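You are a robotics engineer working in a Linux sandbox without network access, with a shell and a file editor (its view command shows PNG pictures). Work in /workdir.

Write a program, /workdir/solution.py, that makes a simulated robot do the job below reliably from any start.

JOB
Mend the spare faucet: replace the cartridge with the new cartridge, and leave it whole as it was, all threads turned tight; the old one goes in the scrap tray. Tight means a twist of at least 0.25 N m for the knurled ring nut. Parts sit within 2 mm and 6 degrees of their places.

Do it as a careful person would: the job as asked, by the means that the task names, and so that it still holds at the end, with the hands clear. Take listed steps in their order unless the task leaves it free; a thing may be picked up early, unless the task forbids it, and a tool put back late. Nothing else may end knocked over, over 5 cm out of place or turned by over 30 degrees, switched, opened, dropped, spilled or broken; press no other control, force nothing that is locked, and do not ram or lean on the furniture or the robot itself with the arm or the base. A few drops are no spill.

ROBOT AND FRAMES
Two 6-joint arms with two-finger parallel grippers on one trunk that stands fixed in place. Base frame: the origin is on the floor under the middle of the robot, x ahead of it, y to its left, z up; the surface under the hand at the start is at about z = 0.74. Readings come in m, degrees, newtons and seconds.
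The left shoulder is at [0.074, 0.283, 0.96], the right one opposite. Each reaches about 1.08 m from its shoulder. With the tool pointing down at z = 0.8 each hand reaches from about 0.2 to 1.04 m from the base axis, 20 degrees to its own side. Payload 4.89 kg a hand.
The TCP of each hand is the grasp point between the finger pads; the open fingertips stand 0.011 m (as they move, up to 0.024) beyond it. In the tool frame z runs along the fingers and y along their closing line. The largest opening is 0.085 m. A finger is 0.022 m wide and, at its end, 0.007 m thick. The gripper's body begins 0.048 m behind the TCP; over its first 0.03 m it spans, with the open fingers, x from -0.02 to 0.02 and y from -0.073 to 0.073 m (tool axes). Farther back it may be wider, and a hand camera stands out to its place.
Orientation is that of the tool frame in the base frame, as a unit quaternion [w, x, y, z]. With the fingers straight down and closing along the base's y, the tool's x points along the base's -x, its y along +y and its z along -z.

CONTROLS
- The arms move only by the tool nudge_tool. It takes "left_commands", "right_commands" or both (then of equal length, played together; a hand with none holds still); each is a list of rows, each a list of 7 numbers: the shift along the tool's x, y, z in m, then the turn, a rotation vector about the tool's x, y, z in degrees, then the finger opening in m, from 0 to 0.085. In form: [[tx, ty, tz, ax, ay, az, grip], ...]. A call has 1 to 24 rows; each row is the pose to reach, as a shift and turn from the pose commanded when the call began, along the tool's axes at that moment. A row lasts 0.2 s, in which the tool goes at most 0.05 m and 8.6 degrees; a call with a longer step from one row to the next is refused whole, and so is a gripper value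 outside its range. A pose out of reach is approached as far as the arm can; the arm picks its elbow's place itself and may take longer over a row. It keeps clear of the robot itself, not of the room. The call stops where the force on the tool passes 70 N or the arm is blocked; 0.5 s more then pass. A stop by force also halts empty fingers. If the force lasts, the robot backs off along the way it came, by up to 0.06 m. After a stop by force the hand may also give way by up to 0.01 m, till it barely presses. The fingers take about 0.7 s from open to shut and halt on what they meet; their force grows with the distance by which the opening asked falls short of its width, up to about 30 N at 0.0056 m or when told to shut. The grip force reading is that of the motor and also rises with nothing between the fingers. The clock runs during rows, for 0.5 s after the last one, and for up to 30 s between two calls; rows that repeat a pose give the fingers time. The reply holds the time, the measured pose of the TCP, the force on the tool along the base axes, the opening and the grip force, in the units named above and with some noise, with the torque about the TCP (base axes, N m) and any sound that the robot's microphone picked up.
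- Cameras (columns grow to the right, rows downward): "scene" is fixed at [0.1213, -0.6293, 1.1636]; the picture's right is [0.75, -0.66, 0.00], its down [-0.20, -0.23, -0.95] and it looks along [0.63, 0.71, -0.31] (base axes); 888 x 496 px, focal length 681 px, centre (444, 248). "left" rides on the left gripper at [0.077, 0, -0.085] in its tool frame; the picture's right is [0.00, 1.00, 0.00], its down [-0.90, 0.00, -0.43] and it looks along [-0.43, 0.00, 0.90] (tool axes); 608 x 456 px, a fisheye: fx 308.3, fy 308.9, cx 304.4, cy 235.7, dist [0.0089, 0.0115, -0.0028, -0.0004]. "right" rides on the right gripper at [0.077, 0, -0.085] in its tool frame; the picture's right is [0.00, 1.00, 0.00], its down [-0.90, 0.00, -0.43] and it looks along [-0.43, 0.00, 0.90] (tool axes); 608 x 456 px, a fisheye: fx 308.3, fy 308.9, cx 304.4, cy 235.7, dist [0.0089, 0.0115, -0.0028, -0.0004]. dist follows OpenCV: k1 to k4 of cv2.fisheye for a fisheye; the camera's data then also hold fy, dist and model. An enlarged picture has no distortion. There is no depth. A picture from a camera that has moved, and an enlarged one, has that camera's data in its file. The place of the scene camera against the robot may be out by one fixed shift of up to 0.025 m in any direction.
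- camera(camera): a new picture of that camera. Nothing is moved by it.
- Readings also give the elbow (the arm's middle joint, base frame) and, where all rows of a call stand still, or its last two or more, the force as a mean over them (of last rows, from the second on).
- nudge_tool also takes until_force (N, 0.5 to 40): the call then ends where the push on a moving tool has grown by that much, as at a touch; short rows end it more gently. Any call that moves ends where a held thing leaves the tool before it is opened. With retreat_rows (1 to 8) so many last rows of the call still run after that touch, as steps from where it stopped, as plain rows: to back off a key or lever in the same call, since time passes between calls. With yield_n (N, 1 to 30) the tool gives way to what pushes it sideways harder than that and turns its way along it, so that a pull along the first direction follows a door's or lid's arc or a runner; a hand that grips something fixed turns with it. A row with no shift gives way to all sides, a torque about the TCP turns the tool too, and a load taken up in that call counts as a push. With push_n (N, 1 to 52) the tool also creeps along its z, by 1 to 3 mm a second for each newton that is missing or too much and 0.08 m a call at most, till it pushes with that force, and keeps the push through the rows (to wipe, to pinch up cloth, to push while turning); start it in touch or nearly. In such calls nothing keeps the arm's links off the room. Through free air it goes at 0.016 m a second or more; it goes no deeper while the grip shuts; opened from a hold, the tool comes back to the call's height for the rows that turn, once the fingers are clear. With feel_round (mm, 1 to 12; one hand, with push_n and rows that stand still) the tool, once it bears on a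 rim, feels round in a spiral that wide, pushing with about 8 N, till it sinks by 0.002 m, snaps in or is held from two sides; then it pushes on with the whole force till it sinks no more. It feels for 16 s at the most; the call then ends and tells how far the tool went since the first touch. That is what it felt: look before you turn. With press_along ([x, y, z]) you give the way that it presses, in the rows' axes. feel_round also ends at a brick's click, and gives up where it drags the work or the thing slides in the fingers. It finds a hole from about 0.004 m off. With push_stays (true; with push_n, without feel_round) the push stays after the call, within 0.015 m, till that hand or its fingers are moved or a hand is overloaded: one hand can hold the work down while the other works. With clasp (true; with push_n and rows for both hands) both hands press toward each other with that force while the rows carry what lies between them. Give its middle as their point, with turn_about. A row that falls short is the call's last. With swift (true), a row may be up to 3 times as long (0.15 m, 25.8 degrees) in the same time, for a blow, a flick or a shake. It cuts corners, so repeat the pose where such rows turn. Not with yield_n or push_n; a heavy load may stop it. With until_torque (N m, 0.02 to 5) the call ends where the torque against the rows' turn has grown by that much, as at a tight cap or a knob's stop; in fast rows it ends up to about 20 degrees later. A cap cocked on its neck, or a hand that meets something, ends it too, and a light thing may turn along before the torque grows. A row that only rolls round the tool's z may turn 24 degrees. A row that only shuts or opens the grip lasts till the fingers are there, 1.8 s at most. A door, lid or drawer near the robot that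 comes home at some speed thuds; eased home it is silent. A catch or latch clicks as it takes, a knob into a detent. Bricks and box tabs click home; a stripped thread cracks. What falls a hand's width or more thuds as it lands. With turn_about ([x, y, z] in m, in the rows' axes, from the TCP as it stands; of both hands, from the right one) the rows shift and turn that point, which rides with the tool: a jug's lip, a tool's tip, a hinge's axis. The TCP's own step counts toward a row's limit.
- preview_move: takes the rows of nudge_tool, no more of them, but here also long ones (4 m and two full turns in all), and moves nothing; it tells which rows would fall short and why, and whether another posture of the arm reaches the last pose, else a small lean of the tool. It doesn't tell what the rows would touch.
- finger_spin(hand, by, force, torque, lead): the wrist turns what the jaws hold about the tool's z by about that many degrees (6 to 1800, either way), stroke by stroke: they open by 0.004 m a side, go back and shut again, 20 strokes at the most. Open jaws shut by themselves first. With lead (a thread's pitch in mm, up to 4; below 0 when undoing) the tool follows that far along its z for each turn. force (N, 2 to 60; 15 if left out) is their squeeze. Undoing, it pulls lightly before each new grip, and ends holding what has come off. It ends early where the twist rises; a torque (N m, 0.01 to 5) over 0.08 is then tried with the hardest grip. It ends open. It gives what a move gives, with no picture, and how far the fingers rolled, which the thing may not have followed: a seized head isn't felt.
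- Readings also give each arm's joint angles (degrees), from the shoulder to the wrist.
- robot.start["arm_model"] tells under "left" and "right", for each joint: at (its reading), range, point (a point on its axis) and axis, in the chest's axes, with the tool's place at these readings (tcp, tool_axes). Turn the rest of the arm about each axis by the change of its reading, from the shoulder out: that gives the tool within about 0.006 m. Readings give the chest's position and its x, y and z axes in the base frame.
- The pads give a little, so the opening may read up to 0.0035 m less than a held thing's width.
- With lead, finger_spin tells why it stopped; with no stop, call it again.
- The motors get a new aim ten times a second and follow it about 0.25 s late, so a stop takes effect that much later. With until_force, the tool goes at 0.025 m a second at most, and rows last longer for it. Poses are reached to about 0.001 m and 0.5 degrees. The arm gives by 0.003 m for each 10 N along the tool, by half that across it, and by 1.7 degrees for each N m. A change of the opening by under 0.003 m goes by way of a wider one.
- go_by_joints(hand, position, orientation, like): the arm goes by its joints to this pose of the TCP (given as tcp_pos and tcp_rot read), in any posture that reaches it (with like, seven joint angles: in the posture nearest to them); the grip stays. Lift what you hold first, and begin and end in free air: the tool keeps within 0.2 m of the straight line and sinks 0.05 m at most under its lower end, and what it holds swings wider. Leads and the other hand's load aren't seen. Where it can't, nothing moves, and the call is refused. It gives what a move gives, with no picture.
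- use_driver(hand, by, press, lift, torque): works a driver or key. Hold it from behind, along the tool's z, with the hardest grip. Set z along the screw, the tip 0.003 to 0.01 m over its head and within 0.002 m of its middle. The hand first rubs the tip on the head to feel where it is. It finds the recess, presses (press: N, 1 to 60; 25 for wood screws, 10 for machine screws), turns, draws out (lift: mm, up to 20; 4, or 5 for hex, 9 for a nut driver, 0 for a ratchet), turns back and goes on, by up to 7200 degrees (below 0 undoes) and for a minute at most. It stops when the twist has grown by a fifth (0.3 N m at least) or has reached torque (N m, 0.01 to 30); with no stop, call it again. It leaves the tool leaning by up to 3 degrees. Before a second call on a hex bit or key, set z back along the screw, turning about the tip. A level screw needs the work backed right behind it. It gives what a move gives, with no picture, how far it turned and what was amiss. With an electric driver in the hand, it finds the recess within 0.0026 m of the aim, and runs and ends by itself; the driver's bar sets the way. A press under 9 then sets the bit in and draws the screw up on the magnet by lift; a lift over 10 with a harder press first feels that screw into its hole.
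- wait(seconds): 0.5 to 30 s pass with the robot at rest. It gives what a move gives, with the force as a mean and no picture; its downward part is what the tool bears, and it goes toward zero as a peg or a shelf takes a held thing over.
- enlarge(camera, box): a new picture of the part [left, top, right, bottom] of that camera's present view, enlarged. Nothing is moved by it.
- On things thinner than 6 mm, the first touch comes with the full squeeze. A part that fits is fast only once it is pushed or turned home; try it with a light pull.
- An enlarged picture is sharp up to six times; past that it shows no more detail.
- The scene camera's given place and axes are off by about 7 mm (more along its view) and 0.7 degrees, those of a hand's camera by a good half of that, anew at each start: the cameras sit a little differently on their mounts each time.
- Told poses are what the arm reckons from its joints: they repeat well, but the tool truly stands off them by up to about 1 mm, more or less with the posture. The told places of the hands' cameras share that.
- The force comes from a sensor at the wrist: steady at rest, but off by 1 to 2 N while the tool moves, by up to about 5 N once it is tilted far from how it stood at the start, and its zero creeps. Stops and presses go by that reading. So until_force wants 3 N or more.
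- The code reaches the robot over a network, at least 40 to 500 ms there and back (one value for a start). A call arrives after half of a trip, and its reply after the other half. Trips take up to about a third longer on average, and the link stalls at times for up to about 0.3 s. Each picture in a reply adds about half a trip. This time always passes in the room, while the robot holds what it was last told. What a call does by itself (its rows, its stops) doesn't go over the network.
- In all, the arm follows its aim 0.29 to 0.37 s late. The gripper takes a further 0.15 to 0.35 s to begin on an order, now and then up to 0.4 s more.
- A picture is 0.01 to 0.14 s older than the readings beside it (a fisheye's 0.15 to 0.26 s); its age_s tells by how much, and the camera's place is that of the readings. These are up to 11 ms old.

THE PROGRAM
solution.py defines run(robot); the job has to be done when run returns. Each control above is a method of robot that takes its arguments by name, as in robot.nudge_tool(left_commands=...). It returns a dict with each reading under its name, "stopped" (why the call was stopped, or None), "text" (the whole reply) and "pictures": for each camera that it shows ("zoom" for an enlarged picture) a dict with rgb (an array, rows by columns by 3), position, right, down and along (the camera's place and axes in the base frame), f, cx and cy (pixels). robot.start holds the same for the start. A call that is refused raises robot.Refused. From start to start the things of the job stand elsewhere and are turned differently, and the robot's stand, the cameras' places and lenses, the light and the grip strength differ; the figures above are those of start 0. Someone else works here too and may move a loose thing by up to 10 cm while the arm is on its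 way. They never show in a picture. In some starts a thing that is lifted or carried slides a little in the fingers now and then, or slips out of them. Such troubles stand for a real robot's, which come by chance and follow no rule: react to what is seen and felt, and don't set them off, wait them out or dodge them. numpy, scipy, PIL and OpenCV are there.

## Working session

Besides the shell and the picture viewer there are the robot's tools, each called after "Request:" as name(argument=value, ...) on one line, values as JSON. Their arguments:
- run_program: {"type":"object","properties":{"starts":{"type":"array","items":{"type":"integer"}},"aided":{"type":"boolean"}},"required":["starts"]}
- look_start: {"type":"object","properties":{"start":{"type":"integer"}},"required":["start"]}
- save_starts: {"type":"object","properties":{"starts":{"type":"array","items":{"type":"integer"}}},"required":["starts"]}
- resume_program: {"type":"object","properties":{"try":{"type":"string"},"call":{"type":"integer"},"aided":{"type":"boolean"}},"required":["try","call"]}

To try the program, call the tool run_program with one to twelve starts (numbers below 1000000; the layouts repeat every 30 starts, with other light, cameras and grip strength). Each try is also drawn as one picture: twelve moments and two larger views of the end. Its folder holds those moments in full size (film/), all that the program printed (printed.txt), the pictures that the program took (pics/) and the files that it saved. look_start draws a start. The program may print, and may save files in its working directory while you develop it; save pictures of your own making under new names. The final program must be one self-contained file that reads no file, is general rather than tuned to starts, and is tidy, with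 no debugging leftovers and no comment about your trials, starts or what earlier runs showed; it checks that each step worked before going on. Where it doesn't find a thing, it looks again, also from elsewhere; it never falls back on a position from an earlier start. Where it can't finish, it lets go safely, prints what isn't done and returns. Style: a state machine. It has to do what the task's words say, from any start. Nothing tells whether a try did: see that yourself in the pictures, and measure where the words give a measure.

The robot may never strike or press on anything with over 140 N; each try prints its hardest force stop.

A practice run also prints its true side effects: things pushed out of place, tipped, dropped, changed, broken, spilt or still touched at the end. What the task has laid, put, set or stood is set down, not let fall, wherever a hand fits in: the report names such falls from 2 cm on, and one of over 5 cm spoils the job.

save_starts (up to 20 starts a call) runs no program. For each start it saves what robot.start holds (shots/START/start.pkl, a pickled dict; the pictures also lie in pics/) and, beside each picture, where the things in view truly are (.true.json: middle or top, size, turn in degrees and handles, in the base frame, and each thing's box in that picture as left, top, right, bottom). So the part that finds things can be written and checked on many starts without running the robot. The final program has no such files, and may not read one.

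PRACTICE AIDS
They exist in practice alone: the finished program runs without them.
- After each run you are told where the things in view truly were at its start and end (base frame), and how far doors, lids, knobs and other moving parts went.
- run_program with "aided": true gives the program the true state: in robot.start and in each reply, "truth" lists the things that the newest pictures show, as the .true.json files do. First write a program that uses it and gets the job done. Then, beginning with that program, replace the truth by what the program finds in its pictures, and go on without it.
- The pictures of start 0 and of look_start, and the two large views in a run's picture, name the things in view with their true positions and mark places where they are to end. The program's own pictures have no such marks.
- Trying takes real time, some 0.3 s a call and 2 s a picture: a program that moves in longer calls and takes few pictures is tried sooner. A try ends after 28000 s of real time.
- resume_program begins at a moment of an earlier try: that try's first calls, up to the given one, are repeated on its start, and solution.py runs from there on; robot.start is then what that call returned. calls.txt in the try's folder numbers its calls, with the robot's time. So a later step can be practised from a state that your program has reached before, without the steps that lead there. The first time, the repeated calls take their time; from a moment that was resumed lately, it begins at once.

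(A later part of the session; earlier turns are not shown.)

```bash
cd /workdir && cat src/p1_geom.py src/p2_parts.py
```

```text
import collections
import functools
import itertools
import math
import re

import cv2
import numpy as np
from scipy.spatial import ConvexHull, cKDTree
from scipy.spatial.transform import Rotation

MM = 0.001
TABLE = 0.74
UP = np.array([0.0, 0.0, 1.0])
SURE, CERTAIN = 0.62, 0.72


# ---------------------------------------------------------------- geometry

def turn(vector):
    """Rotation matrix of a rotation vector in degrees."""
    return cv2.Rodrigues(np.radians(np.asarray(vector, float)))[0]


def turn_vector(matrix):
    return Rotation.from_matrix(matrix).as_rotvec(degrees=True)


def about_z(degrees):
    return turn([0, 0, degrees])


def wrap(degrees, period=360.0):
    return (degrees + period / 2) % period - period / 2


def bearing(vector):
    return math.degrees(math.atan2(vector[1], vector[0]))


def length(vector):
    return float(np.linalg.norm(vector))


def aligning(start, end):
    """The least rotation that takes one unit vector to another."""
    axis = np.cross(start, end)
    return turn(axis / (length(axis) + 1e-12) * math.degrees(math.atan2(length(axis), start @ end)))


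class Pose:
    """A rigid placing: origin p and axes R (columns)."""

    def __init__(self, p=(0, 0, 0), R=None):
        self.p = np.array(p, float)
        self.R = np.eye(3) if R is None else np.array(R, float)

    def __mul__(self, other):
        return Pose(self.p + self.R @ other.p, self.R @ other.R)

    def inverse(self):
        return Pose(-self.R.T @ self.p, self.R.T)

    def carry(self, points):
        return np.asarray(points, float) @ self.R.T + self.p

    def local(self, points):
        return (np.asarray(points, float) - self.p) @ self.R

    def shifted(self, shift, spin=(0, 0, 0)):
        """Shifted, and turned about its own origin, along the outer axes."""
        return Pose(self.p + shift, turn(spin) @ self.R)

    @property
    def yaw(self):
        return bearing(self.R[:, 0])

    @property
    def tilt(self):
        return math.degrees(math.acos(np.clip(self.R[2, 2], -1, 1)))


# ---------------------------------------------------------------- shapes

class Lathe:
    """A turned piece, given by its closed (radius, height) section in mm."""
    CELL = 0.25 * MM

    def __init__(self, section, rings=None):
        self.section = np.array(section, float) * MM
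        self.rings = self.section if rings is None else np.array(rings, float).reshape(-1, 2) * MM
        self.low = self.section[:, 1].min() - 2 * self.CELL
        cells = (self.section - [0, self.low]) / self.CELL
        solid = np.zeros(np.ceil(cells.max(0)[::-1]).astype(int) + 3, np.uint8)
        cv2.fillPoly(solid, [np.round(cells).astype(np.int32)], 1)
        self.solid = cv2.erode(solid, np.ones((3, 3), np.uint8), borderType=cv2.BORDER_REPLICATE) > 0

    def contains(self, points):
        column = (np.hypot(points[..., 0], points[..., 1]) / self.CELL + 0.5).astype(int)
        row = ((points[..., 2] - self.low) / self.CELL + 0.5).astype(int)
        return self.solid[np.clip(row, 0, len(self.solid) - 1), np.minimum(column, self.solid.shape[1] - 1)]

    def outline(self, eye, spacing):
        for radius, height in self.rings:
            angle = np.linspace(0, 2 * np.pi, int(2 * np.pi * radius / spacing), endpoint=False)
            cos, sin = np.cos(angle), np.sin(angle)
            yield np.c_[radius * cos, radius * sin, height + 0 * cos], np.c_[-sin, cos, 0 * cos]
        distance, toward = math.hypot(eye[0], eye[1]), math.atan2(eye[1], eye[0])
        for (r0, z0), (r1, z1) in zip(self.section, self.section[1:]):
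            if z1 - z0 > 4 * MM and r0 == r1 and 0 < r0 < distance:
                for angle in toward + math.acos(r0 / distance) * np.array([-1, 1]):
                    x, y = r0 * math.cos(angle), r0 * math.sin(angle)
                    yield segment([x, y, z0], [x, y, z1], spacing)

    def hull(self):
        angle = np.radians(np.arange(0, 360, 22.5))
        section = np.vstack([np.linspace(a, b, 1 + int(length(b - a) / (10 * MM)), endpoint=False)
                             for a, b in zip(self.section, self.section[1:])])
        return np.vstack([np.c_[r * np.cos(angle), r * np.sin(angle), z + 0 * angle] for r, z in section])


class Block:
    """A box, given by its spans in mm; the edges that show are 'all', 'none', the 'top' face's or the 'front' one's."""

    def __init__(self, x, y, z, edges='all'):
        self.spans, self.edges = np.array([x, y, z], float) * MM, edges

    def contains(self, points):
        inside = np.ones(points.shape[:-1], bool)
        for axis, (low, high) in enumerate(self.spans):
            inside &= (points[..., axis] > low + 0.2 * MM) & (points[..., axis] < high - 0.2 * MM)
        return inside

    def outline(self, eye, spacing):
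        sight = UP if self.edges == 'top' else eye - self.spans.mean(1)
        axis = np.abs(sight).argmax()
        face = self.spans[axis, int(sight[axis] > 0)]
        for a, b in itertools.combinations(np.array(list(itertools.product(*self.spans))), 2):
            if (a != b).sum() == 1 and (self.edges == 'all' or self.edges != 'none' and a[axis] == b[axis] == face):
                yield segment(a, b, spacing)

    def hull(self):
        ticks = [np.linspace(low, high, 2 + int((high - low) / (10 * MM))) for low, high in self.spans]
        return np.array(list(itertools.product(*ticks)))


def segment(start, end, spacing):
    start, span = np.array(start, float), np.subtract(end, start)
    count = max(1, round(length(span) / spacing))
    return start + np.outer((np.arange(count) + 0.5) / count, span), np.tile(span / length(span), (count, 1))


class Shape:
    """Pieces, each with its pose in the shape's frame."""
    SIGHT = np.r_[np.arange(1.2, 50, 1.6), np.arange(50, 200, 4.0)] * MM

    def __init__(self, *pieces):
        self.pieces = [piece if isinstance(piece, tuple) else (piece, Pose()) for piece in pieces]
        self.hull = np.vstack([place.carry(piece.hull()) for piece, place in self.pieces])

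    def joined(self, other, pose):
        return Shape(*self.pieces, *[(piece, pose * place) for piece, place in other.pieces])

    def hides(self, points, eye):
        spans = np.linalg.norm(eye - points, axis=1, keepdims=True)
        rays = (eye - points) / spans
        points = eye - rays * np.minimum(spans, np.linalg.norm(eye - self.hull, axis=1).max() + 2 * MM)
        hidden = np.zeros(len(points), bool)
        for piece, place in self.pieces:
            path = place.local(points)[:, None] + self.SIGHT[:, None] * (rays @ place.R)[:, None]
            hidden |= piece.contains(path).any(1)
        return hidden

    def edges(self, eye, spacing):
        """Points on the edges that the shape turns to the eye, with their directions."""
        found = [(place.carry(points), along @ place.R.T) for piece, place in self.pieces
                 for points, along in piece.outline(place.local(eye), spacing)]
        points, along = (np.vstack(column) for column in zip(*found))
        seen = ~self.hides(points, eye)
        return points[seen], along[seen]


# ---------------------------------------------------------------- the faucet and its parts
# Each frame has z up from the foot of the thing; spout and handle point along -x.

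def disc(radius, x, y, z):
    return Lathe([(0, -1), (radius, -1), (radius, 0), (0, 0)], [(radius, 0)]), Pose(np.array([x, y, z]) * MM)


def bar(radius, start, end):
    """A round bar in the plane y = 0."""
    start, span = np.array(start, float), np.subtract(end, start)
    section = [(0, 0), (radius, 0), (radius, length(span)), (0, length(span))]
    return Lathe(section, []), Pose(start * MM, turn([0, math.degrees(math.atan2(span[0], span[2])), 0]))


def rim(x, y, height):
    """The four walls of a tray."""
    walls = [((-x / 2, x / 2), (side * y / 2 - 1, side * y / 2 + 1)) for side in (-1, 1)]
    walls += [((side * x / 2 - 1, side * x / 2 + 1), (-y / 2, y / 2)) for side in (-1, 1)]
    return Shape(*[Block(*wall, (0, height), 'top') for wall in walls])


class Grip:
    """A place to hold a part by (mm), its width there, and the closing line unless any round its axis will do."""

    def __init__(self, point, width, line=None):
        self.point, self.width, self.line = np.array(point) * MM, width * MM, line
        self.opening = max(0.045, self.width + 0.018)


class Part:
    """A part of the faucet and the way to handle it; lengths are given in mm.

    seat: height of its foot when fitted; entry: how far above that it first engages;
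    grips: the one for fitting it, then those for turning it up; poses: the ways it may lie, as turns from upright;
    leans: turns from which it tips upright by itself; period: the turn after which it looks the same, 0 if round;
    sure: the match at which it counts as seen."""

    def __init__(self, name, shape, seat, entry, grips, poses, leans=(), period=0, snaps=False, sure=SURE):
        self.name, self.shape, self.period, self.snaps, self.sure = name, shape, period, snaps, sure
        self.grip, *self.spare_grips = grips
        self.seat, self.entry = Pose(UP * seat * MM), entry * MM
        self.middle = (shape.hull.min(0) + shape.hull.max(0)) / 2
        self.radius = np.linalg.norm(shape.hull - self.middle, axis=1).max()
        self.rests = [self.resting(about_z(yaw) @ pose) for pose in [np.eye(3), *poses]
                      for yaw in (np.arange(0, 360, 7.5) if period == 360 or abs(pose[2, 2]) < 0.9 else [0])]
        rolled = [pose @ about_z(spin) for pose in poses for spin in (range(0, 360, 10) if pose is ON_EDGE else [0])]
        self.stances = [self.resting(orientation) for orientation in [np.eye(3), *leans, *rolled]]
        self.stance_ups = np.array([stance.R[2] for stance in self.stances])
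        self.stance_heights = np.array([stance.p[2] for stance in self.stances])

    def resting(self, orientation):
        """Its pose on the table in that orientation, with its middle over the origin."""
        middle = orientation @ self.middle
        return Pose([-middle[0], -middle[1], TABLE - (self.shape.hull @ orientation[2]).min()], orientation)

    def yaws(self, step):
        return np.arange(0, self.period, step) if self.period else [0]


ON_EDGE, INVERTED = turn([0, 90, 0]), turn([180, 0, 0])
BODY = Shape(
    Block((-85, 44.7), (-85, 85), (0, 9), 'top'),
    Lathe([(0, 9), (26.5, 9), (26.5, 98.5), (25, 100), (20.7, 100), (20.7, 111), (19.7, 112), (18.3, 111),
           (18.3, 84), (0, 84)], [(26.5, 98.5), (20.7, 111), (18.3, 111)]),
    bar(11.5, (-22, 0, 47), (-116, 0, 70.5)),
    Block((-131, -112), (-11, 11), (52, 82), 'none'))
CARTRIDGE = Shape(
    Lathe([(0, 0), (16, 0), (17.5, 1.5), (17.5, 35.5), (12, 35.5), (12, 48.4), (0, 48.4)],
          [(17.5, 1.5), (17.5, 29.5), (17.5, 35.5), (12, 48.4)]),
    Block((-4.5, 4.5), (-4.5, 4.5), (48.4, 69)),
    Block((-2.3, 2.3), (17, 20.3), (20.7, 26.3)),
    Block((-2.3, 2.3), (-20.3, -17), (20.7, 26.3)))
OLD, NEW = (Part(name, CARTRIDGE, seat=84, entry=28, period=180, sure=sure, poses=[ON_EDGE],
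                 grips=[Grip((0, 0, 60), 9, (0, 1, 0)), Grip((0, 0, 46.5), 24)])
            for name, sure in (('old cartridge', SURE - 0.08), ('new cartridge', SURE)))
NUT = Part('ring nut', Shape(
    Lathe([(21, 0), (24, 0), (24, 16.5), (23, 18), (12.7, 18), (12.7, 14.5), (21, 14.5)],
          [(21, 0), (24, 0), (23, 18), (12.7, 18), (12.7, 14.5)])),
    seat=106, entry=16, poses=[ON_EDGE, INVERTED], grips=[Grip((0, 0, 8.5), 47.5), Grip((0, 0, 9), 47.5)])
DOME = Part('dome', Shape(
    Lathe([(24.4, 0), (26.5, 0), (26.5, 25), (24.5, 28.5), (15.25, 32.75), (13.25, 29.75), (24.4, 24.5)],
          [(24.4, 0), (26.5, 0), (26.5, 25), (24.5, 28.5), (15.25, 32.75), (13.25, 29.75), (24.4, 24.5)])),
    seat=100, entry=24, snaps=True, sure=SURE + 0.05, poses=[ON_EDGE, INVERTED],
    grips=[Grip((0, 0, 13), 52), Grip((0, 0, 14), 52)])
LEVER = Part('lever', Shape(
    Lathe([(0, 0), (21.7, 0), (21.7, 18.7), (18.75, 22), (0, 22)], [(21.7, 0), (21.7, 18.7), (18.75, 22)]),
    Block((-86.5, -20), (-9.2, 9.2), (13, 18.5), 'front'),
    Block((-6.5, 6.5), (-6.5, 6.5), (-0.1, 0), 'top'),
    Block((-4.8, 4.8), (-4.8, 4.8), (-0.1, 0), 'top'),
    disc(2.3, -9, -4, 22), disc(2.3, -9, 4, 22)),
    seat=138, entry=16, period=360, snaps=True, sure=SURE + 0.07,
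    poses=[INVERTED, turn([0, -8, 0]) @ turn([90, 0, 0]), turn([0, -8, 0]) @ turn([-90, 0, 0])],
    leans=[turn([0, -tilt, 0]) @ about_z(side) for tilt in (45, 50, 55) for side in range(90, 271, 15)],
    grips=[Grip((0, 0, 9), 43.6, (0, 1, 0)), Grip((0, 0, 10), 43.6, (0, 1, 0)), Grip((0, 0, 11), 22, (0, 0, 1)),
           Grip((-72, 0, 15.5), 18.4, (0, 1, 0)), Grip((-66, 0, 15.5), 6, (0, 0, 1))])
ASSEMBLY = [NEW, NUT, DOME, LEVER]
PITCH = 1.5 * MM
THREAD = 4.5 * MM

LEAFLET = Shape((Block((0, 327), (-210, 210), (-10, 0), 'top'), Pose(R=turn([0, -54, 0]))))
PARTS_TRAY = rim(328, 258, 13)
SCRAP_TRAY = rim(128, 108, 20)


def faucet_shape(parts):
    shape = BODY
    for part in parts:
        shape = shape.joined(part.shape, part.seat)
    return shape
```

```bash
cd /workdir && cat src/p3_view.py src/p4_find.py; cat dev.py sh.sh
```

```text
# ---------------------------------------------------------------- pictures

def sample(image, uv):
    """Bilinear values of an image at an array of (column, row) places."""
    flat = np.ascontiguousarray(uv, np.float32).reshape(-1, 2)
    padded = np.zeros(((len(flat) // 1024 + 1) * 1024, 2), np.float32)
    padded[:len(flat)] = flat
    values = cv2.remap(image, padded.reshape(-1, 1024, 2), None, cv2.INTER_LINEAR, borderMode=cv2.BORDER_CONSTANT)
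    return values.reshape(len(padded), -1)[:len(flat)].reshape(uv.shape[:-1] + image.shape[2:])


class View:
    """A picture with its camera, and the things that may stand before what it is to show."""

    def __init__(self, picture, mount=None, screens=()):
        self.data, self.rgb, self.screens = picture, picture['rgb'], list(screens)
        axes = Rotation.from_matrix(np.transpose([picture[key] for key in ('right', 'down', 'along')])).as_matrix()
        self.told = Pose(picture['position'], axes)
        self.camera = self.told * (mount or Pose())
        self.fisheye = picture.get('model') == 'fisheye'
        self.focal = float(picture['f']), float(picture['fy' if self.fisheye else 'f'])
        self.centre = float(picture['cx']) - 0.5, float(picture['cy']) - 0.5
        self.size = np.array(self.rgb.shape[1::-1])
        self.fields = {}

    def pixels(self, x, y, z):
        """Column and row of places given along the camera's axes."""
        if self.fisheye:
            across = np.sqrt(x * x + y * y) + 1e-9
            angle = np.arctan2(across, z)
            square, (k1, k2, k3, k4) = angle * angle, map(float, self.data['dist'])
            factor = angle * (1 + square * (k1 + square * (k2 + square * (k3 + square * k4)))) / across
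        else:
            factor = 1 / np.maximum(z, 1e-4)
        return self.centre[0] + self.focal[0] * x * factor, self.centre[1] + self.focal[1] * y * factor

    def project(self, points, camera=None):
        return np.stack(self.pixels(*np.moveaxis((camera or self.camera).local(points), -1, 0)), -1)

    def shows(self, uv, margin=3):
        inside = ((uv > margin) & (uv < self.size - 1 - margin)).all(-1)
        return inside & (np.linalg.norm(uv - self.centre, axis=-1) < 335) if self.fisheye else inside

    def screened(self, points):
        hidden = np.zeros(len(points), bool)
        for shape, pose in self.screens:
            hidden |= shape.hides(pose.local(points), pose.local(self.camera.p))
        return hidden

    def scale(self, point):
        """Pixels for each metre at that point."""
        return self.focal[0] / length(point - self.camera.p)

    def field(self, blur=0.0):
        """Edge strength and direction as a double-angle vector, free of contrast and its sign."""
        blur = round(blur * 2) / 2 if blur < 3 else round(blur)
        if not self.fields:
            smooth = cv2.GaussianBlur(np.log(self.rgb.astype(np.float32) + 16), (0, 0), 0.9)
            gx, gy = (cv2.Sobel(smooth, -1, *order, scale=1 / 8) for order in ((1, 0), (0, 1)))
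            xx, yy, xy = (gx * gx).sum(2), (gy * gy).sum(2), (gx * gy).sum(2)
            self.relief = np.sqrt(xx + yy)
            around = cv2.GaussianBlur(xx + yy, (0, 0), 2.5) + 0.035 ** 2
            self.fields[0] = np.dstack([xx - yy, 2 * xy]) / (0.5 * (xx + yy) + around)[..., None]
        if blur not in self.fields:
            self.fields[blur] = cv2.GaussianBlur(self.fields[0], (0, 0), blur) * math.hypot(1, blur / 1.3)
        return self.fields[blur]

    def edges(self, shape, pose, spacing):
        """The shape's edge points that this picture shows, their directions (shape's frame) and their share of all."""
        points, along = shape.edges(pose.local(self.camera.p), spacing)
        placed = pose.carry(points)
        uv = self.project(placed)
        step = np.linalg.norm(self.project(placed + MM * along @ pose.R.T) - uv, axis=1)
        keep = self.shows(uv) & (step > 0.25 * MM * self.scale(pose.p))
        keep[keep] = ~self.screened(placed[keep])
        return points[keep], along[keep], keep.mean()

    def normals(self, points, along):
        uv = self.project(points)
        step = self.project(points + 0.5 * MM * along) - uv
        step /= np.linalg.norm(step, axis=-1, keepdims=True) + 1e-9
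        return uv, np.stack([-step[..., 1], step[..., 0]], -1)

    def response(self, uv, normal, blur=0.0):
        """How well the picture's edges at uv run across these normals."""
        field = sample(self.field(blur), uv)
        nx, ny = normal[..., 0], normal[..., 1]
        return field[..., 0] * (nx * nx - ny * ny) + field[..., 1] * 2 * nx * ny


def match(views, shape, pose):
    """The share of the shape's outline that the pictures bear out; less if most of it is out of sight."""
    found, crowds, in_sight = [], [], 0.0
    for view in views:
        points, along, share = view.edges(shape, pose, 1.5 * MM)
        in_sight += share / len(views)
        if len(points):
            uv, normal = view.normals(pose.carry(points), along @ pose.R.T)
            offsets = np.linspace(-1, 1, 3) * max(0.7, 0.25 * MM * view.scale(pose.p))
            found += list(view.response(uv[:, None] + offsets[:, None] * normal[:, None], normal[:, None]).max(1))
            crowds += list(cKDTree(uv).query_ball_point(uv, 0.8 * MM * view.scale(pose.p), return_length=True))
    if len(found) < 30 * len(views):
        return 0.0
    return np.average(np.clip(np.array(found) / 0.7, -0.3, 1), weights=1 / np.array(crowds)) * min(1, in_sight / 0.4)


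def adjust(scene, spread, reaches, spacing=1.5 * MM):
    """Fits parameters so that shapes lie on the pictures' edges.

    scene(x) lists (view, camera, shape, pose); x starts at zero with the given spread.
    Each of the reaches is one round, with edges sought so far to either side."""
    spread = np.array(spread, float)
    x = np.zeros(len(spread))
    for reach in reaches:
        marks = []
        for view, camera, shape, pose in scene(x):
            view.camera = camera
            points, along, _ = view.edges(shape, pose, spacing)
            uv, normal = view.normals(pose.carry(points), along @ pose.R.T)
            span = max(1.5, reach * view.scale(pose.p))
            offsets = np.arange(-math.ceil(2 * span), math.ceil(2 * span) + 1) * 0.5
            profile = view.response(uv[:, None] + offsets[:, None] * normal[:, None], normal[:, None], 0.5)
            peak = np.clip((profile * np.exp(-0.7 * (offsets / span) ** 2)).argmax(1), 1, len(offsets) - 2)
            before, top, after = (profile[np.arange(len(uv)), peak + k] for k in (-1, 0, 1))
            offset = offsets[peak] + np.clip(0.25 * (after - before) / np.maximum(2 * top - before - after, 1e-3), -1, 1)
            weight = np.clip(top - 0.15, 0, 0.6)
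            marks.append((points, normal, uv + offset[:, None] * normal, weight, span))

        def misses(values):
            return np.concatenate([((view.project(pose.carry(points), camera) - target) * normal).sum(1)
                                   for (view, camera, _, pose), (points, normal, target, _, _) in zip(scene(values), marks)])

        weight = np.concatenate([mark[3] for mark in marks])
        width = np.concatenate([np.full(len(mark[3]), max(0.6, 0.4 * mark[4])) for mark in marks])
        miss = misses(x)
        slope = np.transpose([(misses(x + 0.01 * step) - miss) / 0.01 for step in np.diag(spread)])
        change = np.zeros(len(x))
        for _ in range(6):
            trust = 0.1 * weight / (1 + ((miss + slope @ change) / width) ** 2) ** 2
            change = -np.linalg.solve((slope.T * trust) @ slope + np.eye(len(x)), slope.T @ (trust * miss) + x / spread)
        x = x + change * spread
    for view, camera, _, _ in scene(x):
        view.camera = camera
    return x


# ---------------------------------------------------------------- finding things in pictures

def sweep(view, points, along, shifts, blur):
    """The score of a set of edge points for each of many shifts."""
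    ends = [view.camera.local(points + step * along).astype(np.float32) for step in (0, MM)]
    scores = []
    for chunk in np.array_split((shifts @ view.camera.R).astype(np.float32), 1 + len(shifts) // 500):
        (u, v), (du, dv) = (view.pixels(*(end[:, k] + chunk[:, k, None] for k in range(3))) for end in ends)
        du, dv = du - u, dv - v
        field = cv2.remap(view.field(blur), u, v, cv2.INTER_LINEAR)
        response = (field[..., 0] * (dv * dv - du * du) - field[..., 1] * 2 * du * dv) / (du * du + dv * dv + 1e-9)
        scores.append(np.minimum(response, 1).mean(1))
    return np.concatenate(scores)


def thinned(points, along, count):
    keep = np.unique(np.linspace(0, len(points) - 1, count).astype(int))
    return points[keep], along[keep]


def grid(xs, ys, zs=(0.0,)):
    return np.stack(np.meshgrid(xs, ys, zs, indexing='ij'), -1).reshape(-1, 3)


def ranked(scored):
    return sorted(scored, key=lambda pair: -pair[0])


def best(scored):
    return ranked(scored)[0]


def distinct(scored, apart, count):
    """The best of (score, pose) pairs, leaving out those that lie close to a better one."""
    kept = []
    for score, pose in ranked(scored):
        if len(kept) < count and all(length(pose.p - other.p) > apart for _, other in kept):
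            kept.append((score, pose))
    return kept


def scan(view, shape, rests, shifts, step, count):
    """Likely poses of a shape: any of the rest poses at any of the shifts, which lie that step apart."""
    shifts = shifts[view.shows(view.project(shifts + UP * TABLE), 8)]
    if not len(shifts):
        return []
    blur = 0.6 * step * view.scale(np.median(shifts, 0) + UP * TABLE)
    scored = []
    for rest in rests:
        points, along = thinned(*shape.edges(rest.local(rest.p + UP), 2 * MM), 70)
        scores = sweep(view, rest.carry(points), along @ rest.R.T, shifts, blur)
        scored += [(scores[i], rest.shifted(shifts[i])) for i in np.argsort(-scores)[:12 * count]]
    return [pose for _, pose in distinct(scored, 3 * step, count)]


def settle(views, shape, pose, spread, reaches=(2.0, 1.2, 0.7), axes=np.eye(3)):
    """The fitted (match, pose); spread is the doubt in its shift (mm) and turn (degrees) along the axes."""
    free = np.flatnonzero(spread)
    units = np.array([MM, MM, MM, 1, 1, 1])

    def posed(x):
        change = np.zeros(6)
        change[free] = x
        return pose.shifted(axes @ change[:3], axes @ change[3:])

    spacing = max(1.5 * MM, 2.5 / views[0].scale(pose.p))
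    fitted = posed(adjust(lambda x: [(view, view.camera, shape, posed(x)) for view in views], (units * spread)[free],
                          np.array(reaches) * MM, spacing))
    return match(views, shape, fitted), fitted


def seek(views, shape, guesses, reach, spread, tries=2, axes=np.eye(3), rises=(0.0,)):
    """The best (match, pose) within reach of the guesses, along the first two of the axes."""
    step = max(reach / 12, 1.2 * MM, 1.5 / views[0].scale(guesses[0].p))
    ticks = np.arange(-round(reach / step), round(reach / step) + 1) * step
    shifts = grid(ticks, ticks, rises) @ axes.T
    scored = []
    for guess in guesses:
        scores = np.zeros(len(shifts))
        for view in views:
            points, along, _ = view.edges(shape, guess, 2 * MM)
            if len(points) >= 15:
                points, along = thinned(points, along, 160 // len(views))
                scores += sweep(view, guess.carry(points), along @ guess.R.T, shifts, 0.6 * step * view.scale(guess.p))
        if scores.any():
            scored += distinct([(scores[i], guess.shifted(shifts[i])) for i in np.argsort(-scores)[:12]], 3 * step, 2)
    reaches = (max(2.0, 1.5 * step / MM), 1.6, 1.0, 0.7)
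    fits = [settle(views, shape, pose, spread, reaches, axes) for _, pose in ranked(scored)[:tries]]
    return best([(0.0, guesses[0]), *fits])


def turned(pose, angles):
    return [pose.shifted(0, [0, 0, angle]) for angle in angles]


def leant(part, pose, angles):
    """The part's pose tipped about its middle to all sides."""
    middle = pose.carry(part.middle)
    spins = [about_z(side) @ [angle, 0, 0] for angle in angles for side in range(0, 360, 60)]
    return [Pose(middle, turn(spin) @ pose.R) * Pose(-part.middle) for spin in spins]


def polish(views, shape, found, spread, variants, axes=np.eye(3)):
    """Tries to better a (match, pose) by fitting again from variants of the pose."""
    for _ in range(3):
        better = best(settle(views, shape, pose, spread, (1.4, 1.0, 0.7), axes) for pose in variants(found[1]))
        if better[0] < found[0] + 0.015:
            return best([found, better])
        found = better
    return found


def fit_faucet(view, shape, guess, reach, doubt=0.3):
    """The faucet's (match, pose) near a guess; doubt is that in its height, in mm."""
    spread, rises = [5, 5, doubt, 0, 0, 3], np.unique(np.round([-doubt, 0, doubt])) * MM
    found = seek([view], shape, turned(guess, (-6, -3, 0, 3, 6)), reach, spread, rises=rises)
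    return found if found[0] > 0.8 else polish([view], shape, found, spread, lambda pose: turned(pose, (-2, 2)))


def restarts(view, part, sideways=None):
    """Variants of a part's pose along the ways in which one picture leaves most doubt."""
    def variants(pose):
        ray = (pose.p - view.camera.p) / length(pose.p - view.camera.p)
        poses = [pose.shifted(ray * step * MM) for step in (-4, 4)]
        if part.period:
            poses += [pose * Pose(R=about_z(angle)) for angle in (-4, -2, 2, 4)]
        if sideways is not None:
            poses += [pose.shifted(0, sideways * angle) for angle in (-4, 4)]
        return poses
    return variants


def fit_part(views, part, guesses, reach, tilt=0.0, tries=3, rises=(0.0,)):
    """A part's (match, pose) near the guesses; tilt is the doubt in its lean, in degrees."""
    spread = [5, 5, 4, tilt, tilt, 5]
    found = seek(views, part.shape, guesses, reach, spread, tries, rises=rises)
    if found[0] < 0.35:
        return found
    if part.period == 180:
        spins = [found[1] * Pose(R=about_z(angle)) for angle in part.yaws(10)]
        found = seek(views, part.shape, spins, 0, spread, 4)
    score, pose = polish(views, part.shape, found, spread, restarts(views[0], part))
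    if len(views) > 1:
        score = np.mean([settle([view], part.shape, pose, [1.5, 1.5, 0, 0, 0, 0])[0] for view in views])
    return score, pose


def fit_fixture(view, shape, yaws, xs, ys):
    """The pose of a large thing that stands on the table within these spans, or None."""
    guesses = scan(view, shape, turned(Pose(UP * TABLE), yaws), grid(np.arange(*xs, 0.008), np.arange(*ys, 0.008)),
                   0.008, 4)
    score, pose = best([(0.0, None)] + [seek([view], shape, turned(guess, (-2, 0, 2)), 0.02, [6, 6, 2, 0, 0, 3], 1)
                                        for guess in guesses])
    return pose if score > 0.4 else None


def past_edge(top, shown):
    """Which rows of a view from above, in log colours, lie beyond the table's near edge."""
    colour = top - top.mean(2, keepdims=True)
    bare = shown & (np.linalg.norm(colour - np.median(colour[shown], 0), axis=2) < 0.15)
    return np.cumsum(bare.sum(1) > 0.4 * shown.sum(1))[:, None] > 8


def blobs(view, known):
    """(strength, point) of places on the table with edges of all directions that no known (shape, pose) explains."""
    height, eye = TABLE + 0.018, view.camera.p
    ticks = np.arange(-300, 300) * MM
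    points = grid(eye[0] + ticks, eye[1] + ticks, [height]).reshape(600, 600, 3)
    uv = view.project(points)
    top = cv2.GaussianBlur(np.log(sample(view.rgb, uv).astype(np.float32) + 16), (0, 0), 1.2)
    explained = view.screened(points[2::5, 2::5].reshape(-1, 3)).reshape(120, 120).repeat(5, 0).repeat(5, 1)
    for shape, pose in known:
        rays = pose.carry(shape.edges(pose.local(eye), 2 * MM)[0]) - eye
        cells = np.clip(rays[:, :2] * (height - eye[2]) / rays[:, 2:] / MM + 300, 0, 599).astype(int)
        explained[cells[:, 0], cells[:, 1]] = True
    explained = cv2.dilate(explained.astype(np.uint8), np.ones((9, 9))) > 0
    gx, gy = (cv2.Sobel(top, -1, *order, scale=1 / 8) for order in ((1, 0), (0, 1)))
    xx, yy, xy = (gx * gx).sum(2), (gy * gy).sum(2), (gx * gy).sum(2)
    shown = view.shows(uv, 6) & ~explained
    weight = (shown & past_edge(top, shown)) / (np.sqrt(xx + yy) + 0.06) ** 2
    total, *aligned = (cv2.GaussianBlur(term * weight, (0, 0), 12) for term in (xx + yy, xx - yy, 2 * xy))
    strength = total - np.hypot(*aligned)
    peaks = (strength == cv2.dilate(strength, np.ones((35, 35)))) & (strength > 0.12)
    return list(zip(strength[peaks], points[peaks]))


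def fit_rests(views, part, rests, point, reach):
    """The best (match, pose) near a point for each way of lying among these rest poses."""
    placed = [rest.shifted(point * [1, 1, 0]) for rest in rests]
    return [seek(views, part.shape, list(alike), reach, [5, 5, 5, 8, 8, 8], 5, rises=(0.0, 0.006, 0.012))
            for _, alike in itertools.groupby(placed, key=lambda rest: tuple(np.round(rest.R[2], 1)))]


def identify(views, part, point, reach):
    """The (match, pose) of a part that lies near a point in any way: flat, on edge, raised or leaning."""
    found = fit_rests(views, part, part.rests, point, reach)
    if best(found)[0] < CERTAIN and part is not LEVER:
        slanted = [part.resting(about_z(yaw) @ turn([0, tilt, 0]))
                   for tilt in (45, 68, 112, 135) for yaw in range(0, 360, 12)]
        found += fit_rests(views, part, slanted, point, reach)
    for score, pose in ranked(found)[:3]:
        if score < 0.85:
            found.append(seek(views, part.shape, leant(part, pose, (12, 24)), 0.01, [5, 5, 5, 8, 8, 8], 3,
                              rises=(-0.004, 0.0, 0.004, 0.008)))
            _, pose = best([(score, pose), found[-1]])
        found.append(fit_part(views, part, [pose], 0, tilt=5))
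        if best(found)[0] > 0.85:
            break
    score, pose = best(found)
    return score, rested(part, pose)


def rested(part, pose):
    """The pose made exact if the part stands or lies nearly flat, and kept out of the table."""
    axis = pose.R[:, 2]
    for flat in (UP, -UP, (axis - UP * axis[2]) / (length(axis[:2]) + 1e-9)):
        if axis @ flat > math.cos(math.radians(5)):
            pose = Pose(pose.carry(part.middle), aligning(axis, flat) @ pose.R) * Pose(-part.middle)
    return pose.shifted(UP * max(0, TABLE - pose.carry(part.shape.hull)[:, 2].min()))


def warmth(views, part, pose, rings):
    """How much more red than blue, from -1 to 1, the visible points are of rings (radius, height) on a part."""
    angle = np.radians(np.arange(0, 360, 10))
    points = np.vstack([np.c_[r * np.cos(angle), r * np.sin(angle), z + 0 * angle] for r, z in rings]) * MM
    tints = []
    for view in views:
        facing = pose.carry(points[~part.shape.hides(points, pose.local(view.camera.p))])
        uv = view.project(facing[~view.screened(facing)])
        red, _, blue = sample(view.rgb, uv[view.shows(uv)]).astype(float).T
        tints += list((red - blue) / (red + blue + 10))
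    return tints


def right_colour(views, part, pose):
    """The new cartridge is blue, the old one brown and the nut golden."""
    if part in (DOME, LEVER):
        return True
    rings = [(17, 14.4), (17, 18.1), (24.1, 8)] if part is NUT else [(17.6, height) for height in (6, 10, 14, 18)]
    tints = warmth(views, part, pose, rings)
    return len(tints) < 8 or (np.median(tints) < 0.05 if part is NEW else np.percentile(tints, 75) > 0.05)


def fit_tray(view):
    """The pose of the red scrap tray with x along its length, if all of it is in view."""
    step, xs, ys = 0.003, np.arange(0.3, 1.1, 0.003), np.arange(-0.7, 0.7, 0.003)
    uv = view.project(grid(xs, ys, [TABLE + 0.018])).reshape(len(xs), len(ys), 2)
    red, green, blue = np.moveaxis(sample(view.rgb, uv).astype(float), -1, 0)
    mask = (red > 1.6 * np.maximum(green, blue) + 8) & view.shows(uv)
    mask = cv2.morphologyEx(mask.astype(np.uint8), cv2.MORPH_CLOSE, np.ones((3, 3), np.uint8))
    for contour in sorted(cv2.findContours(mask, cv2.RETR_EXTERNAL, cv2.CHAIN_APPROX_SIMPLE)[0],
                          key=cv2.contourArea, reverse=True)[:2]:
        corners = cv2.boxPoints(cv2.minAreaRect(contour))[:, ::-1] * step + [xs[0], ys[0]]
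        short, long = sorted((corners[1] - corners[0], corners[2] - corners[1]), key=length)
        if abs(length(short) - 0.11) < 0.018 and abs(length(long) - 0.13) < 0.018:
            return Pose([*corners.mean(0), TABLE], about_z(bearing(long)))
    return None


# ======== DEV ONLY
import time as _t, traceback as _tb
_LOG = open('dev.txt', 'w'); _S = dict(n=0, job=None, truth={}, views=[])
np.set_printoptions(precision=4, suppress=True, linewidth=200)
def _l(*a):
    j = _S['job']; print('%6.1f' % (j.hand.readings['time_s'] if j else 0), *a, file=_LOG, flush=True)
def _ps(p): return '(%.1f %.1f %.1f y%.1f t%.1f)' % (*(p.p * 1000), p.yaw, p.tilt) if isinstance(p, Pose) else str(p)
_TN = {'old cartridge': 'cartridge', 'new cartridge': 'new cartridge', 'ring nut': 'knurled ring nut', 'dome': 'faucet dome', 'lever': 'faucet lever'}
def _tr(part):
    t = _S['truth'].get(_TN[part.name] if part else 'spare faucet')
    return '' if not t else 'T[%s y%s t%s z%s]' % (t['centre'], t['yaw'] + 90, t['tilt'], t['foot_top_z'][0])
def _ov(view, shape, pose, tag):
    im = view.rgb.copy(); P, _, _ = view.edges(shape, pose, 1.5 * MM)
    for u in view.project(pose.carry(P)): cv2.circle(im, tuple(int(c) for c in np.round(u * 16)), 10, (0, 255, 0), -1, cv2.LINE_AA, 4)
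    _S['views'].append((getattr(view, 'no', -1), tag, cv2.imencode('.jpg', im)[1]))
def _wrap(owner, name, after):
    f = getattr(owner, name) if owner else globals()[name]
    def g(*a, **k):
        t = _t.process_time(); r = f(*a, **k); after(r, _t.process_time() - t, *a, **k); return r
    g.__name__ = name
    setattr(owner, name, g) if owner else globals().__setitem__(name, g)
_note = Hand.note
def _n(self, reply):
    for t in reply.get('truth', []):
        if 'centre' in t: _S['truth'][t['name']] = t
    h = [l for l in reply['text'].splitlines() if 'heard' in l]
    if h: _l('   ', h)
    return _note(self, reply)
Hand.note = _n
def _hs(h): return '%s p%s yaw %.1f lean %.0f w %.1f F%s Tz %.2f' % (h.side[0], (h.pose.p * 1000).round(1), tool_yaw(h.pose), length(tool_lean(h.pose)), h.width * 1000, h.read('contact_force'), h.twist)
_wrap(Hand, 'play', lambda r, dt, h, rows, **o: _l('    play', len(rows), o or '', 'STOP' if r else '', _hs(h)))
_PICS = []
def _lk(v, dt, h, pts=None, screens=()):
    v.no = len(_PICS); pic = dict(v.data); pic['rgb'] = cv2.imencode('.png', pic['rgb'])[1]; j = _S['job']
    _PICS.append(dict(tag=_S.get('state'), side=h.side, pose=(h.pose.p, h.pose.R), width=h.width, truth=dict(_S['truth']), pic=pic, mount=h.mount and (h.mount.p, h.mount.R),
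                      part=j.part and j.part.name, held=h.load and (h.grasp.p, h.grasp.R), fitted=[p.name for p in j.fitted], faucet=j.faucet and (j.faucet.p, j.faucet.R)))
    _l('  look', v.no, h.side, 'wide' if pts is None else 'zoom')
_wrap(Hand, 'look', _lk)
_wrap(None, 'fit_faucet', lambda r, dt, v, sh, *a, **k: (_l('  faucet %.2f' % r[0], _ps(r[1]), _tr(None), '%.1fs' % dt), _ov(v, sh, r[1], 'faucet %.2f' % r[0])))
def _mid(p, pose): return 'mid%s' % (pose.carry((p.shape.hull.max(0) + p.shape.hull.min(0)) / 2) * 1000).round(1)
_wrap(None, 'fit_part', lambda r, dt, v, p, *a, **k: (_l('  part', p.name, '%.2f' % r[0], _ps(r[1]), _mid(p, r[1]), _tr(p), '%.1fs' % dt), _ov(v[0], p.shape, r[1], p.name + ' %.2f' % r[0])))
_wrap(None, 'identify', lambda r, dt, v, p, *a, **k: _l('  IDENT', p.name, '%.2f' % r[0], _ps(r[1]), _mid(p, r[1]), _tr(p), '%.1fs' % dt))
_wrap(None, 'fit_rests', lambda r, dt, v, p, *a, **k: len(v) == 1 and (_l('  glance', p.name, '%.2f' % best(r)[0], _ps(best(r)[1]), _tr(p), '%.1fs' % dt), _ov(v[0], p.shape, best(r)[1], 'glance %.2f' % best(r)[0])))
_wrap(None, 'plan_slanted', lambda r, dt, hs, p, place, *a: _l('  PLAN', *([None] if not r else (r[0].side, r[1].point * 1000, r[1].width, 'p', r[2].p.round(3), 'yaw %.0f' % tool_yaw(r[2]), 'lean', tool_lean(r[2]).round(), 'j7 %.0f' % r[0].wrist(r[2]), 'pad', (r[2].local(place.carry(r[1].point)) * 1000).round(),
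      'stance %.0f' % p.stances[stance_costs(p, r[1], r[2].inverse() * place).argmin()].tilt)), '%.1fs' % dt))
_wrap(None, 'plan_place', lambda r, dt, h, *a: _l('  spot', _ps(r), r and tool_lean(r * h.grasp.inverse()).round(), r and 'j7 %.0f' % h.wrist(r * h.grasp.inverse()), '%.1fs' % dt))
_wrap(Hand, 'travel', lambda r, dt, h, g, o=None: o is not None and _l('  carry', _S.get('vias'), '%.1fs' % dt))
_wrap(None, 'way_out', lambda r, dt, *a: _S.get('state') == 'lift' and _l('  WAY', r is not None and (r * 1000).round(), '%.1fs' % dt))
_wrap(Hand, 'rehearse', lambda r, dt, h, *g: _l('  rehearse', r, h.side, g[-2].p.round(2), tool_lean(g[-2]).round()))
_go = Hand.go
def _g(self, *goals, **k):
    _S['vias'] = [self.pose.p.round(2)] + [g.p.round(2) for g in goals]; return _go(self, *goals, **k)
Hand.go = _g
_wrap(None, 'fit_fixture', lambda r, dt, *a: _l('  fixture', _ps(r), '%.1fs' % dt))
_wrap(None, 'fit_tray', lambda r, dt, v: _l('  tray', _ps(r), _S['truth'].get('scrap tray', {}).get('centre')))
_wrap(None, 'warmth', lambda r, dt, *a: _l('  warmth', len(r), len(r) and np.percentile(r, [25, 50, 75]).round(2)))
_wrap(Job, 'see_load', lambda r, dt, j, v: (_l('  load', _ps(j.hand.grasp), 'world', _ps(j.hand.pose * j.hand.grasp), 'match %.2f' % match([v], j.part.shape, j.hand.pose * j.hand.grasp), _tr(j.part), '%.1fs' % dt), _ov(v, j.part.shape, j.hand.pose * j.hand.grasp, 'load')))
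_wrap(Job, 'seen_on_faucet', lambda r, dt, j, p: _l('  on faucet', p.name, r and _ps((j.faucet * p.seat).inverse() * r), _tr(p)))
_wrap(Job, 'calibrate', lambda r, dt, j: _l('  mount', (j.hand.mount.p * 1000).round(1), turn_vector(j.hand.mount.R).round(2), _ps(j.faucet)))
_wrap(Job, 'recover', lambda r, dt, j, tr: _l('TROUBLE', repr(tr), _tr(j.part)))
def _state(name):
    f = getattr(Job, name)
    def g(self):
        _S['state'] = name; _l('STATE', name, self.part and self.part.name); return f(self)
    g.__name__ = name; setattr(Job, name, g)
for _x in 'withdraw look_round choose search grasp turn_up hand_over unscrew lift park scrap fit tighten check inspect finish'.split():
    if hasattr(Job, _x): _state(_x)
def run(robot):
    import pickle
    job = _S['job'] = Job(robot)
    try:
        if 'prepare' in globals(): prepare(job, robot)
        job.run()
    except Exception:
        _l(_tb.format_exc()); print(_tb.format_exc()[-900:])
    finally:
        print('t', job.hand.readings['time_s'], 'cpu %.0f' % _t.process_time())
        pickle.dump(_PICS, open('log.pkl', 'wb')); pickle.dump(_S['views'], open('ov.pkl', 'wb'))
#!/bin/sh
# sh.sh RUN [from] [to]  : compact log
awk -v a=${2:-0} -v b=${3:-1e9} '$1+0>=a && $1+0<=b' /workdir/runs/$1/dev.txt | grep -v "play\|look \|warmth\|STATE choose\|STATE withdraw" | cut -c1-${W:-190}
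```

```bash
cd /workdir && ls runs | tail -14; ls runs/033_124*; cat runs/033_124*/printed.txt; W=220 ./sh.sh $(basename runs/033_124*) | head -120; cat dv.py b1.py lg.py ov.py
```

```text
032_start109
032_start120
032_start121
032_start122
033_start123
033_start124
033_start125
033_start126
033_start127
033_start128
033_start129
033_start130
033_start131
033_start132
import glob,sys,pickle,time
for f in sorted(glob.glob('/workdir/src/p[1-6]_*.py')): exec(compile(open(f).read(),f,'exec'))
import lg
np.set_printoptions(precision=4, suppress=True, linewidth=200)
TN = {'old cartridge': 'cartridge', 'new cartridge': 'new cartridge', 'ring nut': 'knurled ring nut', 'dome': 'faucet dome', 'lever': 'faucet lever'}
PARTS={p.name:p for p in (OLD,NEW,NUT,DOME,LEVER)}
def mkview(e,mount=None):
    if mount is None and e['mount']: mount=Pose(*e['mount'])
    return View(e['pic'],mount,[(Shape(*[Block(*s,'none') for s in finger_blocks(e['width'])]),Pose(*e['pose']))])
def overlay(v,items,sp=1.0*MM,img=None):
    im=(v.rgb.copy() if img is None else img)
    for sh,po in items:
        P,_,_=v.edges(sh,po,sp)
        for u in v.project(po.carry(P)):
            cv2.circle(im,tuple(np.round(u*16).astype(int)),12,(0,255,0),-1,cv2.LINE_AA,4)
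    return im
def tfaucet(T):
    t=T['spare faucet']; y=t['yaw']+90
    return Pose([*(np.array(t['centre'][:2])+0.0425*about_z(y)[:2,0]),TABLE],about_z(y))
def cases(runs):
    """(run, part, truth, wide views, close views)"""
    for run in runs:
        L=lg.load(run)
        for name in TN:
            w=[e for e in L if e['part']==name and e['tag']=='drop']; c=[e for e in L if e['part']==name and e['tag']=='close']
            if len(c)==3: yield run,PARTS[name],c[-1]['truth'][TN[name]],w,c
R23=['023_start%d'%i for i in range(60,72)]
exec(open('/workdir/dv.py').read())
def views(c):
    V=[]
    for e in c['es']:
        e=dict(e,pic=dict(e['pic'],rgb=cv2.imdecode(e['pic']['rgb'],1))); v=mkview(e)
        v.screens.append((faucet_shape([PARTS[n] for n in e['fitted']]),Pose(*e['faucet']))); V.append(v)
    return V
import pickle, cv2, numpy as np, glob
from PIL import Image, ImageDraw
def load(run):
    L = pickle.load(open(f'/workdir/runs/{run}/log.pkl','rb'))
    for e in L:
        e['pic']['rgb'] = cv2.imdecode(e['pic']['rgb'], 1); e['run'] = run
    return L
def sheet(items, cols, w, out='/workdir/pics/m.png'):
    ims=[]
    for lab, a in items:
        i=Image.fromarray(a); i=i.resize((w,int(i.height*w/i.width)),Image.LANCZOS); ImageDraw.Draw(i).text((3,3),str(lab),fill=(255,255,0)); ims.append(i)
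    rows=[ims[i:i+cols] for i in range(0,len(ims),cols)]
    M=Image.new('RGB',(cols*w,sum(max(i.height for i in r) for r in rows))); y=0
    for r in rows:
        for k,i in enumerate(r): M.paste(i,(k*w,y))
        y+=max(i.height for i in r)
    M.save(out)
import sys,pickle,cv2,lg
run=sys.argv[1]; V=pickle.load(open(f'/workdir/runs/{run}/ov.pkl','rb')); L=lg.load(run)
want=[int(x) for x in sys.argv[2].split(',')]; ims=[]
for n in want:
    o=[v for v in V if v[0]==n]
    ims.append((f'{n} {o[-1][1]}',cv2.imdecode(o[-1][2],1)) if o and len(sys.argv)<4 else (n,L[n]['pic']['rgb']))
lg.sheet(ims,min(4,len(ims)),440)ls: cannot access 'runs/033_124*': No such file or directory
cat: 'runs/033_124*/printed.txt': No such file or directory
awk: fatal: cannot open file `/workdir/runs/033_124*/dev.txt' for reading: No such file or directory
```

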